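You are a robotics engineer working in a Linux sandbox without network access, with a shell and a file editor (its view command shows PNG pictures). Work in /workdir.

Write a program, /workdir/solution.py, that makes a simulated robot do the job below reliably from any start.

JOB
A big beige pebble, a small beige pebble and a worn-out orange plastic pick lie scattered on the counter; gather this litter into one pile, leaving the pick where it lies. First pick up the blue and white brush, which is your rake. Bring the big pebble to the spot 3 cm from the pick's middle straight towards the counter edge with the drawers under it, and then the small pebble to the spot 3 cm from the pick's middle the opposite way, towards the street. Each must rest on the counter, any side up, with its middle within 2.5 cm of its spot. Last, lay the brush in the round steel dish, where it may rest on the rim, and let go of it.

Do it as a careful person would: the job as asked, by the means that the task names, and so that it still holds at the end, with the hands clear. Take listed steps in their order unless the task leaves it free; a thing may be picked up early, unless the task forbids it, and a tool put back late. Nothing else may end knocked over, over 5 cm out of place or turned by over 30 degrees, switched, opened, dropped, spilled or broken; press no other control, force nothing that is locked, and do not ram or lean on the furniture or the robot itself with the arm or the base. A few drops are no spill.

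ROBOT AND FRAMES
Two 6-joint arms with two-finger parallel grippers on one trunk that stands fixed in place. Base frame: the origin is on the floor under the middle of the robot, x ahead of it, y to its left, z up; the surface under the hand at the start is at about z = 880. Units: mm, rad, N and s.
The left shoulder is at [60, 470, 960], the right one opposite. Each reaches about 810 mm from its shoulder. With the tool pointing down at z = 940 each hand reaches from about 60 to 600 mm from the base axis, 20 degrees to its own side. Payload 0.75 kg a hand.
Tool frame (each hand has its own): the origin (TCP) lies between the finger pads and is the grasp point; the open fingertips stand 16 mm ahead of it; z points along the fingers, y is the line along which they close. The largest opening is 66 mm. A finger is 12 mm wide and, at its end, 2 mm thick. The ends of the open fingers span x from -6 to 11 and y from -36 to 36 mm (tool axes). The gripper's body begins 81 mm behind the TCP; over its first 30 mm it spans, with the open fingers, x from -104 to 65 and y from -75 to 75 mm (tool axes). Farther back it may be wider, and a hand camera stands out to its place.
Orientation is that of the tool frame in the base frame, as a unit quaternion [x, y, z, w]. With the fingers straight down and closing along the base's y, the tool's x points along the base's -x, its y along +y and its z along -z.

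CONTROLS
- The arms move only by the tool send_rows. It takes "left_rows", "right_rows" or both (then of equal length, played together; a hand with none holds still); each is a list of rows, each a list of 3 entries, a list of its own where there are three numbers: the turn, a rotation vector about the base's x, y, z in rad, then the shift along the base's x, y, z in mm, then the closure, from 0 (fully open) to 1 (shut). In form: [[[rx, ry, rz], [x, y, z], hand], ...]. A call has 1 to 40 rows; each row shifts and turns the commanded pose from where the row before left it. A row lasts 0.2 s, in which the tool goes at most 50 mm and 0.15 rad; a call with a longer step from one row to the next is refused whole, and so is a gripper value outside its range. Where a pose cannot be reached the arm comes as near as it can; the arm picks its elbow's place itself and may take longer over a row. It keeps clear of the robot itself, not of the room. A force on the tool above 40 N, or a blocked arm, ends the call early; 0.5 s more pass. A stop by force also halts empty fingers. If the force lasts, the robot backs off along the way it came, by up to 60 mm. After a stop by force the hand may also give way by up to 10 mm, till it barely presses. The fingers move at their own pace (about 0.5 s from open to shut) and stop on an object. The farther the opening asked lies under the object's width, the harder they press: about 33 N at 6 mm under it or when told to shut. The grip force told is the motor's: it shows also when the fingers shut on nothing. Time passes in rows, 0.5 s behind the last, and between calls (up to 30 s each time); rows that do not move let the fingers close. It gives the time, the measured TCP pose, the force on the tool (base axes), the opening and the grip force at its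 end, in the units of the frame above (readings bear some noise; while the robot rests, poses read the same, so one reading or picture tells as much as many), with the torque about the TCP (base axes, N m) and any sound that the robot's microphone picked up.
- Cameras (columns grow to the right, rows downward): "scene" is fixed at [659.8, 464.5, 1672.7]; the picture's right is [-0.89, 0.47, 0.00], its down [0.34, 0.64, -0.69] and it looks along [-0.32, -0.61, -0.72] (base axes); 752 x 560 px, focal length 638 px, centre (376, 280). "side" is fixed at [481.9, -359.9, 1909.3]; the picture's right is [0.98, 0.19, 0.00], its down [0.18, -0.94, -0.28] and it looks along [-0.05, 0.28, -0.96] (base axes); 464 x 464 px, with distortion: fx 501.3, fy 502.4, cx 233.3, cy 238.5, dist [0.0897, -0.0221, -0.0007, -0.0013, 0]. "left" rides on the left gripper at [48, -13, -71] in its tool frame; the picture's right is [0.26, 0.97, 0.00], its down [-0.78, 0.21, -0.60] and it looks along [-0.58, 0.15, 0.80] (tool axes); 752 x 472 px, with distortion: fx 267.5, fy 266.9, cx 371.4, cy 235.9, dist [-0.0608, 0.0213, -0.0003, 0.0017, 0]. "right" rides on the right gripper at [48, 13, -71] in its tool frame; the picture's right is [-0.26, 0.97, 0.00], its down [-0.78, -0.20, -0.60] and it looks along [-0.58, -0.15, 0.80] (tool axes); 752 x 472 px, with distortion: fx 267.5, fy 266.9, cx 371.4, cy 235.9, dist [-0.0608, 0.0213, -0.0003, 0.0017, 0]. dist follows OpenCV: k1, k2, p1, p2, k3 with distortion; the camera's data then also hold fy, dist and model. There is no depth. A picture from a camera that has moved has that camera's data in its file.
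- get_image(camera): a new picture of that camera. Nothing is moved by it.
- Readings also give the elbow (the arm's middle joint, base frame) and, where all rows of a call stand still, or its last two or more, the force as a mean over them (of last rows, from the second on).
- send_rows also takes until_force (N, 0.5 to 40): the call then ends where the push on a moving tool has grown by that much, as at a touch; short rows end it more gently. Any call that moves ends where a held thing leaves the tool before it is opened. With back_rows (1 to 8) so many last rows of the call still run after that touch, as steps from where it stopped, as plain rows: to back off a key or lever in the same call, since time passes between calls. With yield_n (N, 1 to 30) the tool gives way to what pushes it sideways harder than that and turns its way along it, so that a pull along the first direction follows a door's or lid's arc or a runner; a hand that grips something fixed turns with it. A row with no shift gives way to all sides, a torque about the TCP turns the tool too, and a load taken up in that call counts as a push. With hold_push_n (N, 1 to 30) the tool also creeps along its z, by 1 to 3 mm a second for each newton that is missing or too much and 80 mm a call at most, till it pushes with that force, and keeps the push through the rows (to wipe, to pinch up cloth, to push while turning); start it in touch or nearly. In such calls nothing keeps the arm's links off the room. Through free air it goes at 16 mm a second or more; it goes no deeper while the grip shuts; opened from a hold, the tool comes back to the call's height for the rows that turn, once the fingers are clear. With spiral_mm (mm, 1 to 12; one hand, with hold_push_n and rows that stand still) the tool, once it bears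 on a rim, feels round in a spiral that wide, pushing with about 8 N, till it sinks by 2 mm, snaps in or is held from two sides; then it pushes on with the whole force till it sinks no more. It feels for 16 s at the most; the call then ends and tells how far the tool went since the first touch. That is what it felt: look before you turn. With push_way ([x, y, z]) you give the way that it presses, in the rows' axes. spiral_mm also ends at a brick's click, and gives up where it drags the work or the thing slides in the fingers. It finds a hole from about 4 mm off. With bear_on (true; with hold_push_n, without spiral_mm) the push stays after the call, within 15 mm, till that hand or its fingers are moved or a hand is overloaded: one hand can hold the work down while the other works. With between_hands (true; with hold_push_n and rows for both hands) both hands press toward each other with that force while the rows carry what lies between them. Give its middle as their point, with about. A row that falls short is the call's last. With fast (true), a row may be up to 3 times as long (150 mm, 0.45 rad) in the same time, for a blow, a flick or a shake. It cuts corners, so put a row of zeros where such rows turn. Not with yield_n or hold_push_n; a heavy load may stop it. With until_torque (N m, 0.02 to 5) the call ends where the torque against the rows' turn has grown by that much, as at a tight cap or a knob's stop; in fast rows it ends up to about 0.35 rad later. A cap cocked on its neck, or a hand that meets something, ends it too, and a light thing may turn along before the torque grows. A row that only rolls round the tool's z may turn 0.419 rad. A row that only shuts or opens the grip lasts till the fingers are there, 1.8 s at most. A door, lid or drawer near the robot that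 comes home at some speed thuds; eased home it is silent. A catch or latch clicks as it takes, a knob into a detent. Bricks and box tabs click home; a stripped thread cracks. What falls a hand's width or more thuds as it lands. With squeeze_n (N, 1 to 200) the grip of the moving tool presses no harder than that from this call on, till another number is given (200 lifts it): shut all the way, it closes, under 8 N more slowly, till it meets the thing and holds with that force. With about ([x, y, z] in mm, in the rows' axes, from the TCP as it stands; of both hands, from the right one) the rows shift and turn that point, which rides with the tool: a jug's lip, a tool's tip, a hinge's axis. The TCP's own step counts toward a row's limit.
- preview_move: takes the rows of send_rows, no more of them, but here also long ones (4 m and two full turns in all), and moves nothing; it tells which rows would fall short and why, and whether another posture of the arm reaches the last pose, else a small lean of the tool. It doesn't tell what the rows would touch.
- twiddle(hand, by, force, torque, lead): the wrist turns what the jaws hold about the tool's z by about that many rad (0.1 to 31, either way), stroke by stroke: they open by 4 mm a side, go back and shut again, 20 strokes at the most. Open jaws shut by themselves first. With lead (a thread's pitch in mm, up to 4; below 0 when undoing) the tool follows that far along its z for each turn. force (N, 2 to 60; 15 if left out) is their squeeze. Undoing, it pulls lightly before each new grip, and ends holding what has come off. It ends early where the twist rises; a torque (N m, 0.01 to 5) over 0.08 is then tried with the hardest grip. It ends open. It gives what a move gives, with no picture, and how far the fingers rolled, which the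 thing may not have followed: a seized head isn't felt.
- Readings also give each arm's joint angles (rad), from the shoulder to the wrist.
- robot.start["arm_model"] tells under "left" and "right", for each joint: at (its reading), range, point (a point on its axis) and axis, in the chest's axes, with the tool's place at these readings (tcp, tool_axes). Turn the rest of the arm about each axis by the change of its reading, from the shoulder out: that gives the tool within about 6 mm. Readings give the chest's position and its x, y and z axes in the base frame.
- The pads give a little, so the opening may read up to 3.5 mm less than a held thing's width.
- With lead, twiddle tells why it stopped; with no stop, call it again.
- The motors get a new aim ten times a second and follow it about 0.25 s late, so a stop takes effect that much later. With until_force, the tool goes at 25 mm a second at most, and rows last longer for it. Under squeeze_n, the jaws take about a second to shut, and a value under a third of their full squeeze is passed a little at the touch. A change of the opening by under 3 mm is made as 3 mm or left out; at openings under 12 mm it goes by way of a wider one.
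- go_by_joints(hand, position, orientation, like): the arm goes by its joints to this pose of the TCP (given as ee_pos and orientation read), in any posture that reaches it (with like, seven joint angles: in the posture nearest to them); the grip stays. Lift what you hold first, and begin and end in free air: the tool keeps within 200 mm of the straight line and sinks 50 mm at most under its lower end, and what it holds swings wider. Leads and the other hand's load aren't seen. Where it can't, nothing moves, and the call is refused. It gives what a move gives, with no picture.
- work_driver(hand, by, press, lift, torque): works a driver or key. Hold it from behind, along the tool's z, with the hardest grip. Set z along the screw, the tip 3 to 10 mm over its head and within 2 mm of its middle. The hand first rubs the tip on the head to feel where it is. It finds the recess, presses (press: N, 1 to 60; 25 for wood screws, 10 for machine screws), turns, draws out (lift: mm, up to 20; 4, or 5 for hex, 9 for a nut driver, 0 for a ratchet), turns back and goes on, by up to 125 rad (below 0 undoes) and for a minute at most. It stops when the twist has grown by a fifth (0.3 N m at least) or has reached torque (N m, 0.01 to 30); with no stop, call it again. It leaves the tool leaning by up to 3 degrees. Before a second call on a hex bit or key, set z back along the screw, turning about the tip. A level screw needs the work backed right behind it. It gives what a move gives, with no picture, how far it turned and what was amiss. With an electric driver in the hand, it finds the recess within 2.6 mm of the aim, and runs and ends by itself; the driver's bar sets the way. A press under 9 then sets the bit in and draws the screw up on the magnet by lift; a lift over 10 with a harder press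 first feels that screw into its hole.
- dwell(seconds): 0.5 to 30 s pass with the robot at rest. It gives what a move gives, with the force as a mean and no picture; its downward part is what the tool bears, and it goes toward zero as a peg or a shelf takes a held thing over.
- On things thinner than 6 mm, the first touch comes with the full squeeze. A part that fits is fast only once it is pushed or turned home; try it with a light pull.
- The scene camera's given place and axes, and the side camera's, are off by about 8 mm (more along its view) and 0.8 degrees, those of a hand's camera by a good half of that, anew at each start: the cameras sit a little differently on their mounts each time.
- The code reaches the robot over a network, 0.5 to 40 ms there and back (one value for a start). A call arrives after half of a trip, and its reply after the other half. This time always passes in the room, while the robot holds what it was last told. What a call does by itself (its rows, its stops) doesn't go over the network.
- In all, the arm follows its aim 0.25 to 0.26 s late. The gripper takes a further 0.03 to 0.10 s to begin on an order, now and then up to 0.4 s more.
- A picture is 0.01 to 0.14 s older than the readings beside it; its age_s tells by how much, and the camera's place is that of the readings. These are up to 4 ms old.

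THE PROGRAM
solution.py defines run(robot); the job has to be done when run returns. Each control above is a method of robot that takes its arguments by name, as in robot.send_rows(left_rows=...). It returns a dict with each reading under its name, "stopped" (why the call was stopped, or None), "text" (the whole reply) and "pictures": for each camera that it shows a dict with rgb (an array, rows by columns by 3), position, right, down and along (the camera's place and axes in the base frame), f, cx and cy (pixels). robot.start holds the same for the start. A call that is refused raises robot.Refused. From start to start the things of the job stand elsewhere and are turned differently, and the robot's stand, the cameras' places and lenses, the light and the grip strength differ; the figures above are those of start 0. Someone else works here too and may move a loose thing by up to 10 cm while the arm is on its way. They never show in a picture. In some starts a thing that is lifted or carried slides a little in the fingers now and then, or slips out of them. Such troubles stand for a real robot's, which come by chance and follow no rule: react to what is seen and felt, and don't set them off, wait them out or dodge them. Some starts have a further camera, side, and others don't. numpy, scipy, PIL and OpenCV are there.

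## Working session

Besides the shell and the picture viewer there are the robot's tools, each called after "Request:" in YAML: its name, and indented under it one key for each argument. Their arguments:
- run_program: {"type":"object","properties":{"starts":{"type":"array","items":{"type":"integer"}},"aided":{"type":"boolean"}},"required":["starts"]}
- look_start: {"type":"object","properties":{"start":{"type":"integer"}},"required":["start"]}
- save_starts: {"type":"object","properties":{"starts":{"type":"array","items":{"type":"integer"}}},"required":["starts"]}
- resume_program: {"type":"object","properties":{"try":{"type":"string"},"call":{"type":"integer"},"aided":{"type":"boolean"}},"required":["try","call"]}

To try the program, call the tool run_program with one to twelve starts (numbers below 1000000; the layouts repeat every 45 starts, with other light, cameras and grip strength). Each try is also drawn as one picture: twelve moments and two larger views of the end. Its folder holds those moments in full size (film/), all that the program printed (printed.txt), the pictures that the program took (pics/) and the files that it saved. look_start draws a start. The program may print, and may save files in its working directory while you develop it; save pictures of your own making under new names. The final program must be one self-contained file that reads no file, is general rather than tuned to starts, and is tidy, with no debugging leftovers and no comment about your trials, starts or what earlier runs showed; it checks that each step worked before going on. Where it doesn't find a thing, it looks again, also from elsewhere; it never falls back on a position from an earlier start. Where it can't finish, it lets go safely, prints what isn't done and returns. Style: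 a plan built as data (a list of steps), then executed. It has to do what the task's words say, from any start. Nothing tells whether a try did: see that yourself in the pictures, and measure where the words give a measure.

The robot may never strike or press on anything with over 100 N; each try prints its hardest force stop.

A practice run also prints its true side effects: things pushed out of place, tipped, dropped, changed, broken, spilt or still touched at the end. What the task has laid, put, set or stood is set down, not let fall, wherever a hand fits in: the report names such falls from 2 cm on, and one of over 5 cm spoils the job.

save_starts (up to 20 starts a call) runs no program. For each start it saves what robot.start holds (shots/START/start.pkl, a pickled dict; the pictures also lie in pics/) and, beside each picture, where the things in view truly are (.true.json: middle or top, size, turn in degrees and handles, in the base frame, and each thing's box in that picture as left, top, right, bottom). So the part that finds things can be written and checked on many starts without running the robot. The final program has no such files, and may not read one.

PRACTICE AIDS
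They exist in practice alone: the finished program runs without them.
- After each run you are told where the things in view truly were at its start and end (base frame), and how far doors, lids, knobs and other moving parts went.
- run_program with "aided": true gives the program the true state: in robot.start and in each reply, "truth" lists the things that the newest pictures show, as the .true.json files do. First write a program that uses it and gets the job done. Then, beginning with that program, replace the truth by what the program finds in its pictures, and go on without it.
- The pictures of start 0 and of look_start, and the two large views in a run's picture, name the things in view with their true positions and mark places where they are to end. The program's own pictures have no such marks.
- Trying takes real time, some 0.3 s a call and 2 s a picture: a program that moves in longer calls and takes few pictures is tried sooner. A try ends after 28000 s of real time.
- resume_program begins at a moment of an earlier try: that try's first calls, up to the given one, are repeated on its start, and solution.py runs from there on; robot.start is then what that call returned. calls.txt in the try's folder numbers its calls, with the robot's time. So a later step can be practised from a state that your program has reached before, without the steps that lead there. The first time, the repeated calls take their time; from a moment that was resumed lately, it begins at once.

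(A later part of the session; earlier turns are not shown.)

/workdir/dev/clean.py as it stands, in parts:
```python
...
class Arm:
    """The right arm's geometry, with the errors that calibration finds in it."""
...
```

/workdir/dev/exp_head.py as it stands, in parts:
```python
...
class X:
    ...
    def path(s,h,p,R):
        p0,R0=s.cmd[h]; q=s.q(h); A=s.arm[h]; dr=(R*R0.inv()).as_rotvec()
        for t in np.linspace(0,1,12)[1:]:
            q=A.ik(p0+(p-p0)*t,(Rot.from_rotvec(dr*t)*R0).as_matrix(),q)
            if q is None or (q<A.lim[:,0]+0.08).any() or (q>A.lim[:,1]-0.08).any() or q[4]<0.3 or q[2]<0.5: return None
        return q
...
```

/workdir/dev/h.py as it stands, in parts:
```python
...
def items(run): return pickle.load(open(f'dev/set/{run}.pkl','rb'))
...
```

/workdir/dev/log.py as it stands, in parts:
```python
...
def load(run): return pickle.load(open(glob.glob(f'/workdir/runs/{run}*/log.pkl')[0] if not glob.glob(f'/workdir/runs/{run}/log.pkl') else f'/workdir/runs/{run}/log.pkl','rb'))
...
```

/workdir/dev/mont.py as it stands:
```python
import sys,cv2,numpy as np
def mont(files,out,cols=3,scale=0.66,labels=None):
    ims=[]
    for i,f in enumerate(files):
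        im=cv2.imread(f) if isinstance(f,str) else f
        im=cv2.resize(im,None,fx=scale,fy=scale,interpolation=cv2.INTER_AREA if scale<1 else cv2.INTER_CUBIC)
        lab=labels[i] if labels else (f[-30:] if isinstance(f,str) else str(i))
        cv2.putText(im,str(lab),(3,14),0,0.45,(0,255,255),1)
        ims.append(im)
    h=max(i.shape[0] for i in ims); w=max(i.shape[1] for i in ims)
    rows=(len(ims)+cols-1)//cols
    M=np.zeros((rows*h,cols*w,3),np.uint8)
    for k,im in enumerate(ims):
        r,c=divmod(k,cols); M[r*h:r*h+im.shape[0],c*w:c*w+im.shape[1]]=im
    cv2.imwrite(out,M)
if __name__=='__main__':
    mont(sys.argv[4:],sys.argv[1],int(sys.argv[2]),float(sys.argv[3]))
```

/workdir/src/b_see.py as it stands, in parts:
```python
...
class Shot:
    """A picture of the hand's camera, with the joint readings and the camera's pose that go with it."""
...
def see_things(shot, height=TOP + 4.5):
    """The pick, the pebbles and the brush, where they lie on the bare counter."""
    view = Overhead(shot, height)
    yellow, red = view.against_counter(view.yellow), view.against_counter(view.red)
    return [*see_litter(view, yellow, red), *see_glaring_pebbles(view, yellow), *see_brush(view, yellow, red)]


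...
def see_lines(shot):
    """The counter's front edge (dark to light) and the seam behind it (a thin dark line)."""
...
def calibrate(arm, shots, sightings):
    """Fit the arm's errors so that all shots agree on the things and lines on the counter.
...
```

```bash
cd /workdir; cat src/c_move.py src/d_plan.py
```

```text
# -------------------------------------------------------------------------------- moving

class Hand:
    """Moves the right hand through calibrated poses and keeps its latest readings."""

    def __init__(self, robot):
        self.robot, self.arm = robot, Arm(robot.start)
        self.closure = 0.0
        self.going = np.ones(6)
        self.note(robot.start)
        self.trail = self.q[None]

    def note(self, reply):
        axes = Rotation.from_quat(reply["right_orientation"]).as_matrix()
        self.q = self.arm.stated_joints((np.array(reply["right_ee_pos"]), axes))
        self.width, self.stopped = reply["right_width"], reply["stopped"]

    @property
    def pose(self):
        return self.arm.pose(self.q)

    def follow(self, path):
        """Go along joint angles, a row to each. A joint's slack is taken up before it turns back."""
        ways, going, farthest = [], self.going, self.q
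        for q in path:
            going = np.where((q - farthest) * going < -0.0008, -going, going)
            farthest = np.where((q - farthest) * going > 0, q, farthest)
            ways.append(going)
        path = np.vstack([self.q, self.q, path])
        place, axes = self.arm.stated_pose(path + self.arm.lead(path, np.array([self.going, *ways, going])))
        turns = Rotation.from_matrix(axes[1:] @ axes[:-1].mT).as_rotvec()
        rows = []
        for rotation, shift in zip(turns, np.diff(place, axis=0)):
            parts = int(max(norm(rotation) / 0.14, norm(shift) / 48)) + 1
            rows += [[list(rotation / parts), list(shift / parts), self.closure]] * parts
        self.going, self.trail = going, path[1:]
        for first in range(0, len(rows), 40):
            self.note(self.robot.send_rows(right_rows=rows[first:first + 40]))
            if self.stopped:
                break

    def retrace(self):
        """Go a few rows back along the way on which the arm was stopped."""
        reached = max(norm(self.trail - self.q).argmin(), 1)
        self.follow(self.trail[:reached][::-1][:3])

    def straight(self, pose, step=25.0):
        """Go straight to a pose, so many mm to the row."""
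        place, axes = self.pose
        rotation = Rotation.from_matrix(pose[1] @ axes.T).as_rotvec()
        count = int(max(norm(pose[0] - place), 300 * norm(rotation)) / step) + 1
        part = np.arange(1, count + 1)[:, None] / count
        self.follow(self.arm.joints((place + part * (pose[0] - place), spin(part * rotation) @ axes)))

    def shift(self, by, step=25.0):
        self.straight((self.pose[0] + by, self.pose[1]), step)

    def grip(self, closure, ease=0.0):
        """Open or shut the fingers, after easing the arm's aim upwards by so many mm."""
        rows = [[[0.0] * 3, list(ease * UP), self.closure]] + [[[0.0] * 3, [0.0] * 3, closure]] * 2
        self.closure = closure
        self.note(self.robot.send_rows(right_rows=rows))

    def look(self):
        return Shot(self.robot.get_image(camera="right")["pictures"]["right"], self.arm)


# ------------------------------------------------------------------------------ planning

class Grip:
    """How the brush sits in the fingers: it may slide along them and tip between the pads."""

    def __init__(self, mount, tool, brush_middle):
        """Begin with the brush still on the counter, the middle of its blue grip at a known place."""
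        pads, heading = tool[0] + tool[1] @ PAD, unit(-tool[1][:2, 0])
        self.mount, self.height = mount, pads[2] - TOP
        self.lean, self.roll = np.arctan2(-tool[1][2, 0], -tool[1][2, 2]), np.arcsin(tool[1][2, 1])
        self.at = BLUE_ENDS[:, 0].mean() + (pads[:2] - brush_middle) @ heading
        self.span = np.ptp(BLUE_ENDS[:, 0])
        self.confirmed, self.blind_looks = False, 0

    @property
    def pose(self):
        """The brush's pose in the tool frame."""
        return posed(aimed(0.0, 0.0, self.lean).T, [self.at, 0.0, self.height], PAD)

    def rays(self, shot, leeway):
        near, far = carried(self.pose, BLUE_ENDS)
        return (see_blue_end(shot, self.mount, near, np.arange(-0.12, 0.15, 0.001)),
                see_blue_end(shot, self.mount, far, np.arange(1.5 * leeway, -leeway, -0.001)))

    def crossing(self, ray, end, lean):
        """How far ahead of the pads a ray meets the height of a blue end, at this lean to the tool."""
        axes = aimed(0.0, 0.0, lean)
        camera, ray = axes @ (self.mount[0] - PAD), axes @ ray
        return camera[..., 0] + ray[..., 0] * (BLUE_ENDS[end, 2] - self.height - camera[..., 2]) / ray[..., 2]

    def confirm(self, shot):
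        """Note whether the blue grip shows between the fingers, where, and how long it looks."""
        near = self.rays(shot, 0.03)[0]
        if near is None:
            return
        self.confirmed = True
        self.at = BLUE_ENDS[0, 0] - self.crossing(near, 0, self.lean)
        far = self.rays(shot, 0.03)[1]
        if far is not None:
            span = self.crossing(far, 1, self.lean) - self.crossing(near, 0, self.lean)
            self.span = np.clip(span, self.span - 4, self.span + 4)

    def update(self, shot):
        """Follow the brush by its blue grip. The far end is easy to mistake, so the near one must agree."""
        near, far = self.rays(shot, 0.075)
        self.blind_looks += 1
        if near is None:
            return
        x, _, z = near if far is None else far
        leans = np.arctan2(z, -x) - np.linspace(1.5, 0.05, 300)
        behind = self.crossing(near, 0, leans)
        tipped = np.interp(self.at, BLUE_ENDS[0, 0] - behind, leans)
        lean = tipped if far is None else np.interp(self.span, self.crossing(far, 1, leans) - behind, leans)
        if abs(tipped - self.lean) > 0.017 or abs(lean - tipped) < 0.026:
            self.lean, self.at = lean, BLUE_ENDS[0, 0] - self.crossing(near, 0, lean)
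        self.blind_looks = 0

    def tool_for(self, brush_pose):
        return compose(brush_pose, inverse(self.pose))


class Planner:
    """Knows where things are and chooses views, ways, grasps and strokes that keep clear of them."""

    # The hand as balls (x, y, z, radius) in the tool frame, the fingertips first.
    HAND = np.array([[2, 14, 6, 11], [2, -14, 6, 11], [0, 24, -30, 18], [0, -24, -30, 18],
                     [0, 38, -62, 24], [0, -38, -62, 24], [0, 55, -98, 26], [0, -55, -98, 26],
                     [0, 0, -110, 45], [-82, 0, -102, 30], [50, 13, -82, 27], [0, 0, -190, 48]], float)
    BRUSH = np.array([[along, 0, 6, 6] for along in np.linspace(6, BRUSH_LENGTH - 6, 16)])
    WORK_DEPTH = 335.0       # behind this, the counter is crowded with tall things
    WALL = -650.0            # a wall may stand this near on the right

    def __init__(self, arm):
        self.arm = arm
        self.edge = (220.0, 0.0)    # its x at y = 0 and its slope; a guess until it has been seen
        self.headroom = 110.0       # kept over the counter until the arm is calibrated
        self.places = {}
        self.grip = None
        self.stops = []             # joint angles at which the arm has met resistance

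    def depth(self, points):
        """How far points are behind the counter's edge."""
        return points[..., 0] - self.edge[0] - self.edge[1] * points[..., 1]

    def inwards(self):
        return unit(np.array([1.0, -self.edge[1]]))

    def spot(self, name):
        return self.places["pick"] + SPOT[name] * self.inwards()

    # -- keeping clear

    def obstacles(self, but):
        """Rows of (least depth, least y, most depth, most y, rounding, height)."""
        far, back = 2000.0, self.WORK_DEPTH
        lane = self.places["dish"][1] if "dish" in self.places else -far
        rows = [(back, lane + 82, far, far, 0, 230),                            # bottles
                (back - 35, lane + 160, far, far, 0, 14),                       # cable
                (back - 75, lane + 310, far, far, 0, 14),                       # phone parts
                (back - 25, -far, far, lane - 82, 0, 98),                       # heater
                (back - 45, -far, far, max(lane - 260, -480), 0, 240),          # spray bottle
                (back + 190, -far, far, far, 0, far),                           # shelves
                (-far, -far, far, self.WALL, 0, far)]
        for name in RADIUS:
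            if name in self.places and name not in but:
                middle = self.depth(self.places[name]), self.places[name][1]
                rows.append((*middle, *middle, RADIUS[name], HEIGHT[name]))
        return np.array(rows)

    def gaps(self, points, radii, but=()):
        """How far balls are from the nearest obstacle; a gap above one counts double."""
        boxes = self.obstacles(but)
        flat = np.stack([self.depth(points), points[..., 1]], -1)[..., None, :]
        beside = norm(flat - np.clip(flat, boxes[:, :2], boxes[:, 2:4])) - boxes[:, 4] - radii[..., None]
        above = 2 * ((points[..., 2] - radii)[..., None] - TOP - boxes[:, 5])
        return np.maximum(beside, above).min(-1)

    def is_open(self, xy):
        """Whether a place is on the open part of the counter."""
        return (-10 < self.depth(xy) < self.WORK_DEPTH + 30 and xy[1] < 340
                and self.gaps(at_height(xy, TOP + 20), np.zeros(()), but=RADIUS) > 0)

    def clearance(self, poses, but=(), working=False):
        """The least gap around the hand and what it holds. At work, brush and fingertips may touch down."""
        balls, low = self.HAND, np.arange(len(self.HAND)) < 2
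        if self.grip and "brush" not in but:
            balls = np.r_[balls, np.c_[carried(self.grip.pose, self.BRUSH[:, :3]), self.BRUSH[:, 3]]]
            low = np.r_[low, np.ones(len(self.BRUSH), bool)]
        points, radii = carried(poses, balls[:, :3]), balls[:, 3]
        over = 2 * (points[..., 2] - radii - TOP - self.headroom) + np.where(low & working, 100, 0)
        return np.minimum(self.gaps(points, radii, but), over).min(-1)

    def elbow_room(self, q):
        return self.arm.elbow(q)[..., 1] - self.WALL - 95

    def near_stops(self, q):
        return sum(likeness(q, stop, 0.5) for stop in self.stops) + np.zeros(q.shape[:-1])

    def strain(self, poses):
        """The cost of a stretched or cramped arm; endless beyond its reach."""
        q = self.arm.joints(poses)
        slack = np.minimum(self.arm.slack(q), self.elbow_room(q) / 200)
        cost = 0.6 * shortfall(slack, 0.15) + 1.5 * shortfall(q[..., 2] - 0.5, 0.5) + 2 * self.near_stops(q)
        return np.where(slack < 0, np.inf, cost)

    def effort(self, q, poses):
        return np.abs(self.arm.joints(poses) - q) @ [0.5, 0.3, 0.3, 0.15, 0.15, 0.15]

    def overhang(self, poses):
        """How likely (0 to 1) the brush would fall off the counter if it slipped out of the fingers."""
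        middle = carried(compose(poses, self.grip.pose), np.array([[88.0, 0, 0]]))[..., 0, :]
        return np.clip(1 - (self.depth(middle) - 0.25 * (middle[..., 2] - TOP)) / 50, 0, 1)

    def way_between(self, q, goal):
        """Joint angles, row by row, that lead to the goal in the lowest arch that is clear."""
        part = np.linspace(0, 1, 41)
        size, shoulder_share = grid(np.arange(0, 0.8, 0.05), (1.0, 0.4, -0.2))
        arches = size[:, None] * ([0, 0, -1.0, 0, 1.0, 0] + np.outer(shoulder_share, [0, -1.0, 1.0, 0, 0, 0]))
        paths = q + np.outer(part, goal - q) + np.sin(np.pi * part[:, None]) ** 0.7 * arches[:, None]
        paths = np.clip(paths, self.arm.limits[:, 0] + 0.02, self.arm.limits[:, 1] - 0.02)
        gaps = self.clearance(self.arm.pose(paths))
        wanted = np.minimum(np.minimum(gaps[0, 0] + 150 * part, gaps[0, -1] + 150 * (1 - part)) - 4, 44)
        faults = (wanted - gaps, -3 * self.elbow_room(paths), 100 * (0.5 - paths[..., 2]))
        path = paths[sum(np.maximum(fault, 0).max(1) for fault in faults).round().argmin()]
        place, axes = self.arm.pose(path)
        turned = Rotation.from_matrix(axes[1:] @ axes[:-1].mT).magnitude()
        rows = np.r_[0, np.cumsum(np.maximum(norm(np.diff(place, axis=0)) / 28, turned / 0.11) + 1e-6)]
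        marks = np.linspace(0, rows[-1], int(rows[-1]) + 2)[1:]
        return np.stack([np.interp(marks, rows, joint) for joint in path.T], -1)

    # -- views

    def in_sight(self, poses, points):
        """Whether points on the counter show clear of the fingers and of the brush's tail."""
        camera = self.arm.camera(poses)
        rays = points - camera[0][..., None, :]
        local = rays @ camera[1]
        x, y, z = np.moveaxis(local, -1, 0)
        framed = (np.abs(x) < 1.15 * z) & (y > -0.78 * z) & (rays[..., 2] < -0.5 * norm(rays))
        return framed & above_fingers(local) & ~(behind_brush(local) & (self.grip is not None))

    def view_of(self, q, target, also=(), unlike=(), ranges=(170, 220, 290, 370)):
        """A pose from which the camera sees a place well, others too if it can, unlike earlier views."""
        heading, roll, lean, distance, side = grid(np.arange(-3.0, 3.2, 0.25), (-0.25, 0, 0.25),
                                                   (-0.1, 0.1, 0.3, 0.5, 0.7), ranges, (0, 1))
        across = np.array([-0.62, 0.42] if self.grip else [-0.2, 0.1])[side]
        axes = aimed(heading, roll, lean)
        rays = unit(np.c_[across, np.full((len(side), 2), [-0.42, 1.0])]) @ self.arm.mount[1].T
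        poses = posed(axes, self.arm.mount[0] + distance[:, None] * rays, at_height(target, TOP))
        steep = -apply(axes, rays)[:, 2]
        cost = (4 * self.strain(poses) + self.effort(q, poses) + distance / 250 + 2.5 * (1 - steep)
                + 20 * shortfall(steep - 0.45, 0.15) + 50 * shortfall(self.clearance(poses), 40))
        if len(also):
            cost -= 0.5 * self.in_sight(poses, at_height(also, TOP)).sum(-1)
        for earlier in unlike:
            cost += 2.5 * likeness(self.arm.joints(poses), earlier, 1.2)
        if self.grip:
            cost += 4 * self.overhang(poses) + (poses[0][:, 2] - TOP) / 200
        return self.best(poses, cost, "no view of the counter is within reach")

    @staticmethod
    def best(poses, cost, otherwise, most=25):
        if not cost.min() < most:
            raise Trouble(otherwise)
        return one_of(poses, cost.argmin())

    # -- taking and laying the brush

    def wanted_lean(self):
        """How far the fingers should lean towards the brush's head; a far dish needs more."""
        return np.interp(self.places["dish"][0], (620, 680), LEANS)

    def grasp(self, middle, heading):
        """The tool pose that takes the brush by its blue grip, with the fingertips on the counter."""
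        upright, askew, roll, at = grid(np.arange(0, 0.9, 0.05), (0, -0.12, 0.12),
                                        (0, -0.15, 0.15, -0.3, 0.3), GRIP_AT + np.array([0, -8, 12, 24]))
        places = middle + np.outer(at - BLUE_ENDS[:, 0].mean(), way(heading))
        tips = at_height(places, TOP + 7 * np.abs(roll))
        poses = posed(aimed(heading + askew, roll, self.wanted_lean() - upright), FINGERTIP, tips)
        cost = 3 * upright + 4 * np.abs(askew) + 25 * np.abs(roll) + np.abs(at - GRIP_AT) / 15
        for height in (0, 60):
            cost += self.strain(raised(poses, height))
            cost += 12 * shortfall(self.clearance(raised(poses, height), working=True), 20)
        return self.best(poses, cost, "the brush lies where it cannot be taken", 45)

    def resting_place(self, q):
        """The tool pose that lays the brush on a free part of the counter, to take it anew."""
        depth, y, heading = grid((90, 130, 170), np.arange(-400, 100, 40), np.arange(-3.0, 3.2, 0.3))
        places = at_height(np.c_[self.edge[0] + depth, y], TOP + 2)
        brush = posed(sloped(heading, 0.0, 0.01), [80.0, 0, 0], places)
        poses = self.grip.tool_for(brush)
        pads = brush[0] + apply(brush[1], [GRIP_AT, 0, 5])
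        again = posed(aimed(heading, 0.0, self.wanted_lean()), PAD, pads)
        cost = self.effort(q, poses) + 20 * shortfall(self.clearance(poses, working=True), 45)
        for height in (0, 60):
            cost += self.strain(raised(poses, height)) + self.strain(raised(again, height))
            cost += 20 * shortfall(self.clearance(raised(again, height), ["brush"], working=True), 45)
        return self.best(poses, cost, "there is no room to lay the brush down")

    def dish_place(self):
        """The tool pose that lays the brush's head in the dish and its handle on the rim."""
        heading, slope, reach = grid(np.arange(-1.6, 2.0, 0.08), (0.29, 0.24, 0.19, 0.14), (56, 50, 44))
        on_rim = BRUSH_LENGTH - (DISH_RADIUS + reach) / np.cos(slope)
        rim = at_height(self.places["dish"] - DISH_RADIUS * way(heading), TOP + DISH_HEIGHT + 1.5)
        poses = self.grip.tool_for(posed(sloped(heading, 0.0, slope), on_rim[:, None] * [1, 0, 0], rim))
        cost = 8 * (0.29 - slope) + (56 - reach) / 12
        for height in (0, 55):
            cost += self.strain(raised(poses, height))
            cost += 8 * shortfall(self.clearance(raised(poses, height), ["dish"], working=True), 30)
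        return self.best(poses, cost, "the dish is out of reach", 15)

    # -- raking

    def rake_poses(self, places, axes):
        """Tool poses that hold the brush with these axes, its head just over the counter at places."""
        corners = np.array([[BRUSH_LENGTH - 4 - RAKE_AT, side, 0.0] for side in (-4, 4)])
        height = TOP + 1.2 - (corners @ axes.mT)[..., 2].min(-1)
        return self.grip.tool_for(posed(axes, [RAKE_AT, 0, 0], at_height(places, height)))

    def stroke(self, name, start, end):
        """The best stroke between two places: its cost, the brush's axes, its head's first and last place."""
        length, direction = norm(end - start), unit(end - start)
        side, skew, roll, slope = grid((-1, 1), (0, -0.25, 0.25), (0, -0.2, 0.2, -0.4, 0.4),
                                       (0.08, 0.14, 0.21))
        axes = sloped(bearing(direction) + side * np.pi / 2 + skew, roll, slope)
        normal = way(bearing(direction) + skew)
        first, last = start - (RADIUS[name] + 16) * normal, end - (RADIUS[name] + 5) * normal
        part = np.linspace(0, 1, 3 + int(length / 15))
        poses = self.rake_poses(first + part[:, None, None] * (last - first), axes)
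        cost = (2.5 * (np.abs(roll) + np.abs(skew) + self.overhang(poses).mean(0)) + 5 * (slope - 0.08)
                + np.maximum(self.strain(poses), self.strain(raised(poses, 25))).max(0)
                + 15 * shortfall(self.clearance(poses, [name], working=True).min(0), 12))
        track = at_height(start + part[1:, None] * (end - start), TOP + RADIUS[name])
        room = np.minimum(self.gaps(track, np.full(len(track), RADIUS[name]), [name]), self.depth(track) - 10)
        risk = 8 * shortfall(room - 0.1 * length * part[1:], 8).max()
        best = cost.argmin()
        return 1 + length / 150 + risk + cost[best], axes[best], first[best], last[best]

    def next_stroke(self, name):
        """The first stroke of the cheapest chain of strokes that brings a pebble to its spot."""
        start, goal = self.places[name], self.spot(name) + np.sign(SPOT[name]) * 5 * self.inwards()
        goal = goal + self.inwards() * np.clip(22 - self.depth(goal), 0, 6)
        distance, angle = grid((25, 50, 90, 140, 190, 250, 310, 380), np.arange(24) * np.pi / 12)
        around = np.r_[goal + distance[:, None] * way(bearing(start - goal) + angle),
                       start + 40 * way(angle[:24:2])]
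        depths = self.depth(around)
        nodes = np.r_[[start, goal], around[(depths > 22) & (depths < self.WORK_DEPTH - 40)]]
        lengths = norm(nodes[:, None] - nodes)
        costs = np.where((lengths < 112) & (lengths > 1), 1 + lengths / 150, np.inf)
        strokes = {}
        while True:
            total, onward = dijkstra(costs.T, indices=1, return_predecessors=True)
            if not total[0] < 120:
                raise Trouble(f"no stroke brings the {name} pebble nearer to its spot")
            chain = [(0, onward[0])]
            while chain[-1][1] != 1:
                chain.append((chain[-1][1], onward[chain[-1][1]]))
            if all(step in strokes for step in chain):
                return strokes[chain[0]][1:] + (nodes[onward[0]],)
            for a, b in chain:
                if (a, b) not in strokes:
                    strokes[a, b] = self.stroke(name, nodes[a], nodes[b])
                    costs[a, b] = strokes[a, b][0]
```

```bash
cd /workdir; cat src/e_job.py; cat dev/build.sh; ls dev; cat dev/ed.py; cat dev/h.py
```

```text
# ------------------------------------------------------------------------------- the job

class Job:
    """The steps of the job. Each looks for itself whether it has worked."""

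    # Places (depth, y) whose views cover the open counter, and those where the dish may stand.
    ROUND = [(110, -380), (110, -190), (110, 0), (110, 150), (200, 120), (200, -30), (200, -200), (170, -360)]
    BACK_ROW = [(360, -220), (360, -220), (360, -80), (360, -360)]
    KIND = {"big": "pebble", "small": "pebble", "pick": "pick", "brush": "brush"}
    AFAR = (290, 350, 420)
    OPEN, AJAR, NARROW, LOOSE, SHUT = 0.0, 0.3, 0.5, 0.72, 1.0

    def __init__(self, robot):
        self.robot, self.hand = robot, Hand(robot)
        self.arm = self.hand.arm
        self.planner = Planner(self.arm)
        self.places = self.planner.places
        self.shots, self.sightings = [], []
        self.home = self.hand.q
        self.brush_heading = 0.0
        self.doubted_dish = np.zeros(2)

    # -- moving and looking

    def check(self):
        if self.planner.grip and self.hand.width < 5:
            self.let_go()
            raise Setback("the brush has slipped out of the fingers")
        if self.hand.stopped:
            self.planner.stops.append(self.hand.q)
            self.hand.retrace()
            raise Setback("the arm has met resistance")

    def let_go(self):
        """Note that the brush is out of the hand, and where to look for it."""
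        self.places["brush"] = carried(compose(self.hand.pose, self.planner.grip.pose), BLUE_ENDS).mean(0)[:2]
        self.planner.grip = None

    def travel(self, pose):
        self.hand.follow(self.planner.way_between(self.hand.q, self.arm.joints(pose)))
        self.check()

    def go(self, pose, step):
        self.hand.straight(pose, step)
        self.check()

    def look(self):
        """Take a picture, and note in it how the brush now sits in the fingers."""
        shot = self.hand.look()
        if self.planner.grip:
            self.planner.grip.update(shot)
        return shot

    def view(self, target, **wishes):
        self.travel(self.planner.view_of(self.hand.q, target, **wishes))
        return self.look()

    def on_counter(self, depth, y):
        return np.array([self.planner.edge[0] + depth, y])

    def plausible(self, sightings, kind):
        return [s for s in sightings if s.kind == kind and self.planner.is_open(s.xy)
                and not (self.planner.grip and behind_brush(s.rays))]

    def note(self, name, group):
        self.places[name] = middle_of(group)
        if name == "brush":
            self.brush_heading = bearing(np.mean([way(s.heading) for s in group], axis=0))

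    def search_round(self, name):
        """Views for a thing: where it was, from near and from afar, then over the whole counter."""
        last = self.places[name]
        others = sorted((self.on_counter(*place) for place in self.ROUND), key=lambda xy: norm(xy - last))
        yield last, {}
        yield from cycle((place, {"ranges": self.AFAR}) for place in [last, last] + others)

    def find(self, *names):
        """Look until these things have been seen. One that has moved must be seen twice in its new place."""
        kinds = dict.fromkeys(self.KIND[name] for name in names + PILE)
        rounds = {name: self.search_round(name) for name in self.KIND}
        wanted, seen, strays, leads, views = list(names), set(), [], [], []
        for attempt in range(24):
            missing = [name for name in wanted if name not in seen]
            if not missing:
                return
            leads = [lead for lead in leads if lead.kind in [self.KIND[name] for name in missing]]
            target, wishes = (leads.pop().xy, {}) if leads and attempt % 3 else next(rounds[missing[0]])
            shot = self.view(target, also=[self.places[name] for name in missing], unlike=views, **wishes)
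            views.append(shot.joints)
            sightings = see_things(shot)
            for kind in kinds:
                owners = [name for name in self.KIND if self.KIND[name] == kind]
                for sighting in sorted(self.plausible(sightings, kind), key=lambda s: s.whole):
                    name = min(owners, key=lambda name: norm(self.places[name] - sighting.xy))
                    if norm(self.places[name] - sighting.xy) > 22:
                        leads.append(sighting)
                        if sighting.whole:
                            strays.append(sighting)
                            wanted += owners
                    elif sighting.whole:
                        self.note(name, [sighting])
                        seen.add(name)
                lost = [name for name in owners if name not in seen]
                groups = agreeing([s for s in strays if s.kind == kind], 8)[:len(lost)]
                if len(groups) == len(lost):
                    for name, group in zip(lost, sorted(groups, key=size_of, reverse=True)):
                        self.note(name, group)
                        seen.add(name)
        raise Trouble("not to be found: " + ", ".join(sorted(set(wanted) - seen)))

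    def find_dish(self):
        """Look until two views agree on the dish, or one agrees with where it was."""
        found, views = [self.places["dish"]] if "dish" in self.places else [], []
        for attempt in range(12):
            target = found[-1] if found and attempt % 4 < 3 else self.on_counter(*self.BACK_ROW[attempt % 4])
            shot = self.view(target, unlike=views, ranges=self.AFAR)
            views.append(shot.joints)
            middle = see_dish(shot)
            if middle is not None:
                if any(norm(middle - earlier) < 7 for earlier in found):
                    self.places["dish"] = middle
                    return
                found.append(middle)
        raise Trouble("the dish is not to be found")

    def astray(self):
        """The pebbles that a new look does not find at their spots."""
        self.find(*PILE)
        return [name for name in SPOT if norm(self.places[name] - self.planner.spot(name)) > 20]

    def brush_in_dish(self):
        """Whether new looks find the brush lying in the dish, its middle inside the rim."""
        self.find_dish()
        views = []
        for _ in range(3):
            shot = self.view(self.places["brush"], unlike=views, ranges=self.AFAR)
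            views.append(shot.joints)
            for sighting in see_things(shot, TOP + DISH_HEIGHT + 5):
                middle = sighting.xy + 30 * way(sighting.heading)
                if sighting.kind == "brush" and norm(middle - self.places["dish"]) < DISH_RADIUS - 4:
                    return True
        return False

    # -- the first look round

    def park_left_hand(self):
        shift = np.array([200.0, 520.0, 1100.0]) - self.robot.start["left_ee_pos"]
        count = int(norm(shift) / 40) + 1
        reply = self.robot.send_rows(left_rows=[[[0.0] * 3, list(shift / count), self.OPEN]] * count)
        if reply["left_ee_pos"][1] < 350:
            raise Trouble("the left hand is stuck over the counter")

    def add_view(self, target, **wishes):
        shot = self.view(target, also=[self.on_counter(0, target[1])],
                         unlike=[shot.joints for shot in self.shots[-18:]], **wishes)
        self.shots.append(shot)
        self.sightings += see_things(shot) + see_lines(shot)

    def recalibrate(self):
        self.planner.edge, misfit = calibrate(self.arm, self.shots, self.sightings)
        if misfit > 1.0:
            raise Setback("the views of the counter do not agree")

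    def take_stock(self):
        """Note the things on which several views agree."""
        pebbles, picks, brushes = (agreeing(self.plausible(self.sightings, kind), 8)
                                   for kind in ("pebble", "pick", "brush"))
        # One pebble that was moved also makes two groups, but they follow each other in time.
        times = [[self.shots.index(s.shot) for s in group] for group in pebbles]
        pairs = [(pebbles[a], pebbles[b]) for a, b in combinations(range(len(pebbles)), 2)
                 if times[a][0] <= times[b][-1] and times[b][0] <= times[a][-1]]
        if not (pairs and picks and brushes):
            raise Setback("not all things were seen on the counter")
        big, small = sorted(pairs[0], key=size_of, reverse=True)
        for name, group in (("big", big), ("small", small), ("pick", picks[0]), ("brush", brushes[0])):
            self.note(name, group)

    def survey(self):
        """Look over the counter from afar, then twice from near by at whatever has shown there."""
        for depth, y in self.ROUND:
            self.add_view(self.on_counter(depth, y), ranges=self.AFAR[:2])
        self.recalibrate()
        self.planner.headroom = 30.0
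        leads = [middle_of(group) for kind, most in (("pebble", 3), ("pick", 1), ("brush", 1))
                 for group in gather(self.plausible(self.sightings, kind), 30)[:most]]
        for place in leads[::-1] + leads:
            self.add_view(place)
        self.recalibrate()
        self.take_stock()
        self.planner.headroom = 0.0

    # -- the brush

    def holds_well(self):
        grip = self.planner.grip
        return (grip.confirmed and grip.blind_looks < 4 and 20 < grip.at < 80 and abs(grip.roll) < 0.1
                and self.planner.wanted_lean() - 0.13 < grip.lean < 0.76)

    def take_brush(self):
        """Have the brush well in hand; if it sits badly or has slid, lay it down and take it anew."""
        for _ in range(4):
            if not self.planner.grip:
                self.pick_up()
            if self.holds_well():
                return
            self.lay_aside()
        raise Trouble("the brush cannot be taken so that it serves as a rake")

    def come_over_brush(self):
        """Go over the brush until a look from there bears out the planned grasp, and return that."""
        for _ in range(3):
            place, heading = self.places["brush"], self.brush_heading
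            pose = self.planner.grasp(place, heading)
            self.travel(raised(pose, 60))
            shot = self.look()
            lying, leaning = see_things(shot), [s for s in see_things(shot, TOP + 35) if s.size > 65]
            seen = [s for s in lying + leaning
                    if s.kind == "brush" and norm(s.xy - place) < 35 and abs(wrap(s.heading - heading)) < 0.5]
            if not seen:
                break
            if norm(seen[0].xy - place) < 6 and abs(wrap(seen[0].heading - heading)) < 0.12:
                return pose
            self.note("brush", seen[:1])
        raise Setback("the brush is no longer under the hand")

    def pick_up(self):
        self.hand.grip(self.AJAR)
        self.find("brush")
        pose = self.come_over_brush()
        self.hand.closure = self.NARROW
        for height, step in ((18, 15), (6, 6), (-1.2, 3)):
            self.go(raised(pose, height), step)
        self.hand.grip(self.SHUT, ease=4.0)
        if not 7 < self.hand.width < 18:
            self.hand.grip(self.NARROW, ease=4.0)
            raise Setback("the fingers did not close on the brush")
        self.planner.grip = Grip(self.arm.mount, self.hand.pose, self.places["brush"])
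        self.planner.grip.confirm(self.hand.look())
        self.go(raised(pose, 35), 10)

    def lay_down(self, pose, verify=None):
        """Lower the brush to where it rests, with looks on the way, let go of it and lift the hand."""
        brush = compose(pose, self.planner.grip.pose)
        self.travel(raised(pose, 55))
        for height in (16, 5):
            shot = self.look()
            if verify and not verify(shot):
                self.go(raised(pose, 55), 12)
                raise Setback("the place for the brush has changed")
            pose = self.planner.grip.tool_for(brush)
            self.go(raised(pose, height), height - 1)
        self.go(pose, 3)
        self.let_go()
        self.hand.grip(self.LOOSE, ease=2.0)
        self.hand.grip(self.NARROW)
        self.hand.shift(55 * UP, 10)

    def lay_aside(self):
        self.lay_down(self.planner.resting_place(self.hand.q))

    def dish_has_stayed(self, shot):
        """Whether the dish shows below the brush, or was found here again after a look that missed it."""
        if norm(self.doubted_dish - self.places["dish"]) < 8 or dish_is_below(shot, self.places["dish"]):
            return True
        self.doubted_dish = self.places["dish"]
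        return False

    def put_brush_in_dish(self):
        """Lay the brush in the dish, unless an earlier try has left it there."""
        loose_by_dish = not self.planner.grip and norm(self.places["brush"] - self.places["dish"]) < 160
        if loose_by_dish and self.brush_in_dish():
            return
        self.mend_pile()
        self.take_brush()
        self.find_dish()
        try:
            pose = self.planner.dish_place()
        except Trouble as trouble:
            self.lay_aside()
            raise Setback("the dish is out of reach with this hold on the brush") from trouble
        self.lay_down(pose, self.dish_has_stayed)
        if not self.brush_in_dish():
            raise Setback("the brush does not lie in the dish")

    # -- the pebbles

    def rake(self, name):
        """Rake a pebble to its spot, with a look before each stroke. After misses, dip lower or grip anew."""
        starts = []
        for count in range(30):
            self.take_brush()
            self.find(name, *[other for other in PILE if norm(self.places[other] - self.places[name]) < 190])
            if norm(self.places[name] - self.planner.spot(name)) < min(11 + 0.4 * count, 19):
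                return
            misses = sum(norm(self.places[name] - start) < 6 for start in starts[-8:])
            starts.append(self.places[name])
            if misses % 4 == 3:
                self.lay_aside()
            else:
                axes, first, last, end = self.planner.next_stroke(name)
                self.sweep(axes, first, last, dip=3 * (misses % 4))
                self.places[name] = end
        raise Trouble(f"the {name} pebble does not stay at its spot")

    def sweep(self, axes, first, last, dip):
        """Bring the brush's head down at one place, move it along the counter to another and lift it."""
        def pose(along, height):
            return raised(self.planner.rake_poses(first + along * unit(last - first), axes), height - dip)

        length = norm(last - first)
        self.travel(pose(0, 24))
        self.look()
        self.go(pose(0, 5), 8)
        self.go(pose(4, 1.5), 4)
        self.go(pose(9, 0), 4)
        for along in np.linspace(9, length, 2 + int(length / 35))[1:]:
            self.go(pose(along, 0), 7)
        self.go(pose(length - 6, 4), 6)
        self.go(pose(length - 8, 26), 12)

    def mend_pile(self):
        """Rake again what has been moved since it was raked."""
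        for _ in range(4):
            names = self.astray()
            if not names:
                return
            for name in names:
                self.rake(name)
        raise Trouble("the pebbles do not stay at their spots")

    def check_pile(self):
        names = self.astray()
        if names:
            raise Trouble(f"the {names[0]} pebble is no longer at its spot")

    # -- getting clear

    def get_clear(self):
        """Lift the hand, which opens unless it holds the brush."""
        if not self.planner.grip:
            self.hand.closure = self.AJAR
        self.hand.shift(np.clip(TOP + 70 - self.hand.pose[0][2], 10, 60) * UP, 10)

    def go_home(self):
        self.hand.closure = self.OPEN
        self.travel(self.arm.pose(self.home))

    def give_up(self):
        """Lay the brush down, if it is held, and leave the hand open and clear."""
        self.get_clear()
        if self.planner.grip:
            self.lay_aside()


PLAN = [
    ("move the left hand aside", Job.park_left_hand, ()),
    ("find the litter and the brush", Job.survey, ()),
    ("find the dish", Job.find_dish, ()),
    ("pick up the brush", Job.take_brush, ()),
    ("rake the big pebble to its spot", Job.rake, ("big",)),
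    ("rake the small pebble to its spot", Job.rake, ("small",)),
    ("lay the brush in the dish", Job.put_brush_in_dish, ()),
    ("see that the pile still holds", Job.check_pile, ()),
    ("draw the hand clear", Job.go_home, ()),
]


def carry_out(job, action, arguments=(), tries=10):
    """Do a step, and again after each setback."""
    for _ in range(tries - 1):
        try:
            return action(job, *arguments)
        except Setback as setback:
            print(f"Trying again: {setback}.")
            job.get_clear()
    return action(job, *arguments)


def wind_up(job, trouble, undone):
    """Tell what is left to do, and let go of the brush where it is safe."""
    print(f"Stopped: {trouble}. Not done: " + "; ".join(undone) + ".")
    try:
        carry_out(job, Job.give_up, tries=3)
    except (Trouble, job.robot.Refused) as further:
        print(f"The hand could not let go and get clear: {further}.")


def run(robot):
    job = Job(robot)
    for done, (_, action, arguments) in enumerate(PLAN):
        try:
            carry_out(job, action, arguments)
        except (Trouble, robot.Refused) as trouble:
            wind_up(job, trouble, [step[0] for step in PLAN[done:]])
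            return
    print("Both pebbles lie by the pick and the brush lies in the dish.")
#!/bin/bash
cd /workdir
cat src/a_base.py src/b_see.py src/c_move.py src/d_plan.py src/e_job.py > dev/clean.py
if [ "$1" = final ]; then cp dev/clean.py solution.py; else cat dev/clean.py dev/rec.py dev/tail.py $1 > solution.py; fi
python3 -m py_compile solution.py && rm -rf __pycache__
an1.py
below.pkl
build.sh
cal_007_start17.pkl
cal_007_start2.pkl
cal_007_start20.pkl
cal_007_start26.pkl
cam.py
clean.py
clean_v2.py
ed.py
exp2.py
exp3.py
exp4.py
exp5.py
exp6.py
exp7.py
exp8.py
exp9.py
exp_head.py
feat_007_start17.pkl
feat_007_start2.pkl
feat_007_start20.pkl
feat_007_start26.pkl
final_v1.py
final_v2.py
glare.pkl
h.py
held.pkl
hover.pkl
kin.py
log.py
mkheld.py
mkset.py
mont.py
rec.py
res0.pkl
res250.pkl
res290.pkl
res340.pkl
rows.pkl
see.py
set
sum.py
t1.py
t10.py
t11.py
t12.py
t13.py
t14.py
t15.py
t16.py
t17.py
t18.py
t19.py
t2.py
t20.py
t21.py
t22.py
t23.py
t24.py
t25.py
t26.py
t27.py
t28.py
t29.py
t3.py
t30.py
t31.py
t32.py
t33.py
t34.py
t35.py
t36.py
t37.py
t38.py
t39.py
t4.py
t40.py
t41.py
t42.py
t43.py
t44.py
t45.py
t46.py
t47.py
t48.py
t49.py
t5.py
t50.py
t51.py
t52.py
t53.py
t54.py
t55.py
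t56.py
t57.py
t6.py
t7.py
t8.py
t9.py
tab.py
tail.py
def sub(f,a,b):
    f={'A':'src/a_base.py','B':'src/b_see.py','C':'src/c_move.py','D':'src/d_plan.py','E':'src/e_job.py'}.get(f,f)
    s=open(f).read(); assert s.count(a)==1,(f,a,s.count(a)); open(f,'w').write(s.replace(a,b))
def between(f,a,b,new):
    f={'A':'src/a_base.py','B':'src/b_see.py','C':'src/c_move.py','D':'src/d_plan.py','E':'src/e_job.py'}.get(f,f)
    s=open(f).read(); i=s.index(a); j=s.index(b,i); open(f,'w').write(s[:i]+new+s[j:])
import os; os.environ['OMP_NUM_THREADS']='1'; os.environ['OPENBLAS_NUM_THREADS']='1'
exec(open('dev/log.py').read().split("if __name__")[0])
cv2.setNumThreads(1)
def items(run): return pickle.load(open(f'dev/set/{run}.pkl','rb'))
ALL=sorted(os.path.basename(f)[:-4] for f in glob.glob('dev/set/*.pkl'))
def level(V):
    v=[]
    for d in V[:8]:
        s=mkshot(d); P=at_height(np.stack(np.meshgrid(d['edge'][0]+np.arange(30,240,10.),np.arange(-400,200,10.)),-1).reshape(-1,2),TOP)
        loc=s.local(P); uv=s.pixels(loc); ok=above_fingers(loc)&(uv>2).all(1)&(uv<[750,470]).all(1)
        v+=list(s.rgb[uv[ok,1].astype(int),uv[ok,0].astype(int)].mean(1))
    return np.median(v)
def mkshot(d,gain=1.0):
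    s=Shot.__new__(Shot); s.rgb=cv2.imdecode(d['png'],1)
    if gain!=1: s.rgb=np.clip(s.rgb*np.float32(gain),0,255).round().astype(np.uint8)
    s.focal,s.centre,s.lens,s.joints,s.pose=d['focal'],d['centre'],d['lens'],d['joints'],d['pose']
    return s
def planner_of(d):
    p=Planner(None); p.edge=d['edge']
    if d['dish'] is not None: p.places['dish']=d['dish']
    return p
```

```bash
cd /workdir; cat dev/log.py; cat dev/rec.py dev/tail.py dev/exp9.py; ls runs/023_start452; cat runs/023_start452/pics/004_right.json; cat dev/t14.py
```

```text
import sys,pickle,glob; sys.path.insert(0,'/workdir/dev')
exec(open('/workdir/dev/clean.py').read())
from mont import mont
np.set_printoptions(suppress=True,precision=1,linewidth=220)
def load(run): return pickle.load(open(glob.glob(f'/workdir/runs/{run}*/log.pkl')[0] if not glob.glob(f'/workdir/runs/{run}/log.pkl') else f'/workdir/runs/{run}/log.pkl','rb'))
def things(r,T):
    for t in r.get('truth',[]):
        n={'board brush':'brush','orange opening pick':'pick','steel parts dish':'dish'}.get(t['name'])
        if t['name']=='pebble': n='big' if max(t['size'])>19 else 'small'
        if n: T[n]=t
def shots(L):
    """(index, Shot, state) for every picture, with the calibration of its time"""
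    arm=Arm(L[0][2]); out=[]
    for i,(n,k,r) in enumerate(L):
        if n=='get_image':
            st=next((kk for nn,kk,_ in L[i:] if 'errors' in kk),None)
            p=dict(r['pictures']['right']); p['rgb']=cv2.imdecode(p['png'],1)
            if st: arm.set_errors(st['errors'])
            s=Shot(p,arm); s.mount=arm.mount; out.append((i,s,st))
    return out
def timeline(L,a=0,b=10**9,verbose=True):
    T={}; clock=0; last=''; arm=Arm(L[0][2]); w=0
    for i,(n,k,r) in enumerate(L):
        things(r,T); clock=r.get('clock',clock); w=r.get('right_width',w)
        tr=' '.join('%s %d,%d'%(m,*T[m]['centre'][:2]) for m in('big','small','pick') if m in T)
        br=T.get('brush'); br='br %d,%d,%d y%d t%d foot%d'%(*br['centre'],br['yaw'],br['tilt'],br['foot_top_z'][0]-880) if br else ''
        if not a<=i<=b: last=tr; continue
        o=None
        if 'errors' in k: arm.set_errors(k['errors'])
        g=k.get('grip'); gs='grip %.1f %.1f'%(np.degrees(g[0]),g[1]) if g else ''
        if n=='send_rows' and (r['stopped'] or verbose>1): o='rows %d close %.2f w %.1f F %s %s'%(len(k.get('right_rows',[])),k.get('right_rows',[[0,0,0]])[0][2],w,r['right_wrist_force'],r['stopped'])
        if n=='mark:look' and verbose: o='look z%.0f w%.1f %s %s'%(arm.pose(k['q'])[0][2],w,gs,br)
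        if n=='mark:go' and verbose>1: o='go z%.1f err %s %s'%(k['target'][0][2],arm.pose(k['q'])[0]-k['target'][0],br)
        if n in('mark:find','mark:survey','mark:find_dish'): o=n[5:]+' '+' '.join('%s %d,%d'%(m,*p) for m,p in k['places'].items())+(' edge %.0f %.3f'%k['edge'] if 'survey' in n else '')
        if n=='mark:next_stroke': o='STROKE %s %s->%s h%.0f r%.0f s%.0f'%(k['name'],k['start'],k['end'],np.degrees(bearing(k['axes'][:,0])),np.degrees(np.arcsin(k['axes'][2,1])),np.degrees(-np.arcsin(k['axes'][2,0])))
        if n=='mark:lay_down': o='laid '+br
        if o: print('%3d %3.0fs %s'%(i,clock,o),('   TRUE '+tr) if tr!=last else ''); last=tr
if __name__=='__main__':
    timeline(load(sys.argv[1]),*map(int,sys.argv[2:]))


class Rec:
    def __init__(s,robot): s._r=robot; s.start=robot.start; s.Refused=robot.Refused; s.LOG=[('start',{},robot.start)]
    def __getattr__(s,name):
        f=getattr(s._r,name)
        def g(**k):
            r=f(**k); c={a:b for a,b in r.items() if a not in('text','pictures')}
            c['pictures']={n:{a:b for a,b in p.items() if a!='rgb'} for n,p in r.get('pictures',{}).items()}
            for n,p in r.get('pictures',{}).items(): c['pictures'][n]['png']=cv2.imencode('.png',p['rgb'])[1]
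            if r.get('stopped'): c['text']=r['text']
            s.LOG.append((name,k,c)); return r
        return g
    def mark(s,tag,**k): s.LOG.append(('mark:'+tag,k,{}))
    def save(s):
        import pickle; pickle.dump(s.LOG,open('log.pkl','wb'))


_run=run
def _wrap(cls,name,show):
    f=getattr(cls,name)
    def g(self,*a,**k):
        r=f(self,*a,**k); REC.mark(name,**show(self,r,*a,**k)); return r
    setattr(cls,name,g)
def _state(j):
    g=j.planner.grip
    return dict(places={k:v.copy() for k,v in j.places.items()},errors=j.arm.errors.copy(),edge=j.planner.edge,grip=(g.lean,g.at,g.height,g.span) if g else None,heading=j.brush_heading,blind=g.blind_looks if g else 0,q=j.hand.q.copy())
_wrap(Job,'look',lambda j,r:_state(j))
_wrap(Job,'find',lambda j,r,*n:dict(_state(j),names=n))
_wrap(Job,'find_dish',lambda j,r:_state(j))
_wrap(Job,'survey',lambda j,r:_state(j))
_wrap(Job,'go',lambda j,r,pose,step:dict(_state(j),target=pose))
_wrap(Job,'sweep',lambda j,r,axes,first,last,dip:dict(_state(j),axes=axes,first=first,last=last))
_wrap(Job,'lay_down',lambda j,r,*a:_state(j))
_wrap(Planner,'next_stroke',lambda p,r,name:dict(name=name,start=p.places[name].copy(),end=r[3],axes=r[0]))
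def run(robot):
    global REC
    REC=Rec(robot)
    try: _run(REC)
    finally: REC.save()


_below=dish_is_below
def dish_is_below(shot,middle):
    r=_below(shot,middle); REC.mark('below',r=r,dish=middle,fake=False); return r
calls.txt
film
film.png
pics
printed.txt
solution.py
{"position": [360.3, -312.3, 1167.3], "right": [0.8443, 0.5357, -0.0092], "down": [0.4571, -0.7111, 0.5344], "along": [0.2797, -0.4554, -0.8452], "f": 267.5, "cx": 371.4, "cy": 235.9, "fy": 266.9, "dist": [-0.0608, 0.0213, -0.0003, 0.0017, 0], "model": "radial", "age_s": 0.115}exec(open('dev/log.py').read().split("if __name__")[0])
L=load(sys.argv[1]); a,b=int(sys.argv[2]),int(sys.argv[3])
ims=[];labs=[]
for i,s,st in shots(L):
    if not a<=i<=b: continue
    S=see_things(s)
    print(i,' '.join('%s%s %d,%d'%(x.kind,'' if x.whole else '?',*x.xy)+(' h%.0f'%np.degrees(x.heading) if x.kind=='brush' else '') for x in S))
    ims.append(s.rgb[...,::-1]); labs.append(i)
mont(ims[:16],'view/a.png',4,0.5,labs)
```

Request:
save_starts:
  starts: [452,454,450,456]

```text
shots/452: start.pkl, pics/000_scene.true.json, pics/000_right.true.json, pics/000_left.true.json, pics/000_side.true.json
shots/454: start.pkl, pics/000_scene.true.json, pics/000_right.true.json, pics/000_left.true.json, pics/000_side.true.json
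shots/450: start.pkl, pics/000_scene.true.json, pics/000_right.true.json, pics/000_left.true.json, pics/000_side.true.json
shots/456: start.pkl, pics/000_scene.true.json, pics/000_right.true.json, pics/000_left.true.json, pics/000_side.true.json
```

```bash
cd /workdir; cat > dev/u1.py <<'E'
import os; os.environ['OMP_NUM_THREADS']='1'; os.environ['OPENBLAS_NUM_THREADS']='1'
exec(open('dev/log.py').read().split("if __name__")[0])
import json
def rawshots(run,arm,n=None):
    out=[]
    for f in sorted(glob.glob(f'runs/{run}/pics/*_right.png'))[1:n]:
        p=json.load(open(f[:-4]+'.json')); p['rgb']=cv2.imread(f)[...,::-1].copy()
        p={k:(np.array(v) if isinstance(v,list) else v) for k,v in p.items()}
        s=Shot(p,arm); s.name=os.path.basename(f)[:3]; out.append(s)
    return out
if __name__=='__main__':
    run=sys.argv[1]; st=int(run.split('start')[1])
    start=pickle.load(open(f'shots/{st}/start.pkl','rb'))
    for t in json.load(open(f'shots/{st}/pics/000_scene.true.json')) if 0 else []: print(t)
    arm=Arm(start); S=rawshots(run,arm,9); sig=[]
    for s in S:
        x=see_things(s)+see_lines(s); sig+=x
        print(s.name,' | '.join('%s%s %s'%(a.kind,'' if a.whole else '?',np.round(a.xy).astype(int).ravel()) for a in x))
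    mont([s.rgb[...,::-1] for s in S],'view/a.png',3,0.66,[s.name for s in S])
    print(calibrate(arm,S,sig)); print(np.round(arm.errors/arm.ERROR_SIZE,1))
    for s in S:
        print(s.name,' | '.join('%s%s %s'%(a.kind,'' if a.whole else '?',np.round(a.xy).astype(int).ravel()) for a in sig if a.shot is s))
E
dev/build.sh final; python3 dev/u1.py 023_start452; python3 - <<'E'
import json
for st in (452,454):
    d=json.load(open(f'/workdir/shots/{st}/pics/000_scene.true.json'))
    for t in (d if isinstance(d,list) else d['things']):
        if any(k in t['name'] for k in('pebble','pick','brush','dish')): print(st,t['name'],t.get('centre'),t.get('yaw'))
E
```

```text
004 brush [ 285 -387] | edge [ 206 -656  219 -371] | seam [ 498 -640  484 -222]
007 pick [373 -83] | pebble [296 -26] | pebble [364  31] | edge [ 239 -228  255  329] | seam [ 504 -252  467  333]
010 pick [388 -57] | pebble [303  14] | pebble [379  82] | brush? [ 835 -615] | edge [ 236 -617  247   19] | seam [ 551 -596  520   61]
013 pebble [382  75] | edge [244 108 244 254] | seam [ 549 -101  511  340]
015 pebble [370  55] | edge [250  33 268 362] | seam [496  45 480 350]
018 pick [382 -68] | pebble [305  -8] | pebble [377  53] | edge [ 241 -204  275  336] | seam [503 -27 493 344]
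020 pick [387 -62] | pebble [310   0] | brush [ 299 -402] | edge [ 224 -492  262   60] | seam [ 518 -643  513 -252]
023 pebble? [255 -53] | brush [ 271 -388] | brush? [623 -59] | edge [ 211 -401  204  -35] | seam [ 452 -446  424  -73]
((np.float64(228.0682090100413), np.float64(-0.016646023577504665)), np.float64(0.720832898669882))
[-0.8  0.4  1.2 -0.8 -0.3  0.2  0.1 -1.   0.2 -0.4 -0.1 -1.4 -0.   0.9]
004 brush [ 298 -359] | edge [ 235 -595  234 -343] | seam [ 500 -585  496 -189]
007 pick [366 -33] | pebble [283  32] | pebble [356 101] | edge [ 233 -189  219  509] | seam [ 496 -212  478  513]
010 pick [364 -34] | pebble [283  31] | pebble [357 101] | brush? [ 704 -457] | edge [ 231 -517  228   36] | seam [ 492 -471  490   82]
013 pebble [357 100] | edge [226 133 224 291] | seam [494 -58 485 370]
015 pebble [357 100] | edge [226  77 220 512] | seam [491  87 484 481]
018 pick [365 -35] | pebble [282  30] | pebble [356  99] | edge [ 231 -174  218  467] | seam [490  10 480 473]
020 pick [366 -34] | pebble [283  31] | brush [ 299 -363] | edge [ 235 -444  227   98] | seam [ 503 -552  496 -220]
023 pebble? [288  35] | brush [ 296 -359] | brush? [781 111] | edge [ 234 -374  233   47] | seam [ 493 -419  493   39]
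452 board brush [331.0, -377.0, 888.0] -20.0
452 pebble [288.0, 26.0, 885.0] -143.0
452 pebble [362.0, 94.0, 884.0] -98.0
452 steel parts dish [645.0, -222.0, 901.0] 104.0
452 orange opening pick [366.0, -40.0, 880.0] -90.0
454 board brush [299.0, -268.0, 888.0] -130.0
454 pebble [425.0, 137.0, 885.0] -11.0
454 pebble [377.0, 124.0, 884.0] 100.0
454 steel parts dish [664.0, -200.0, 901.0] 91.0
454 orange opening pick [422.0, -154.0, 880.0] -90.0
```

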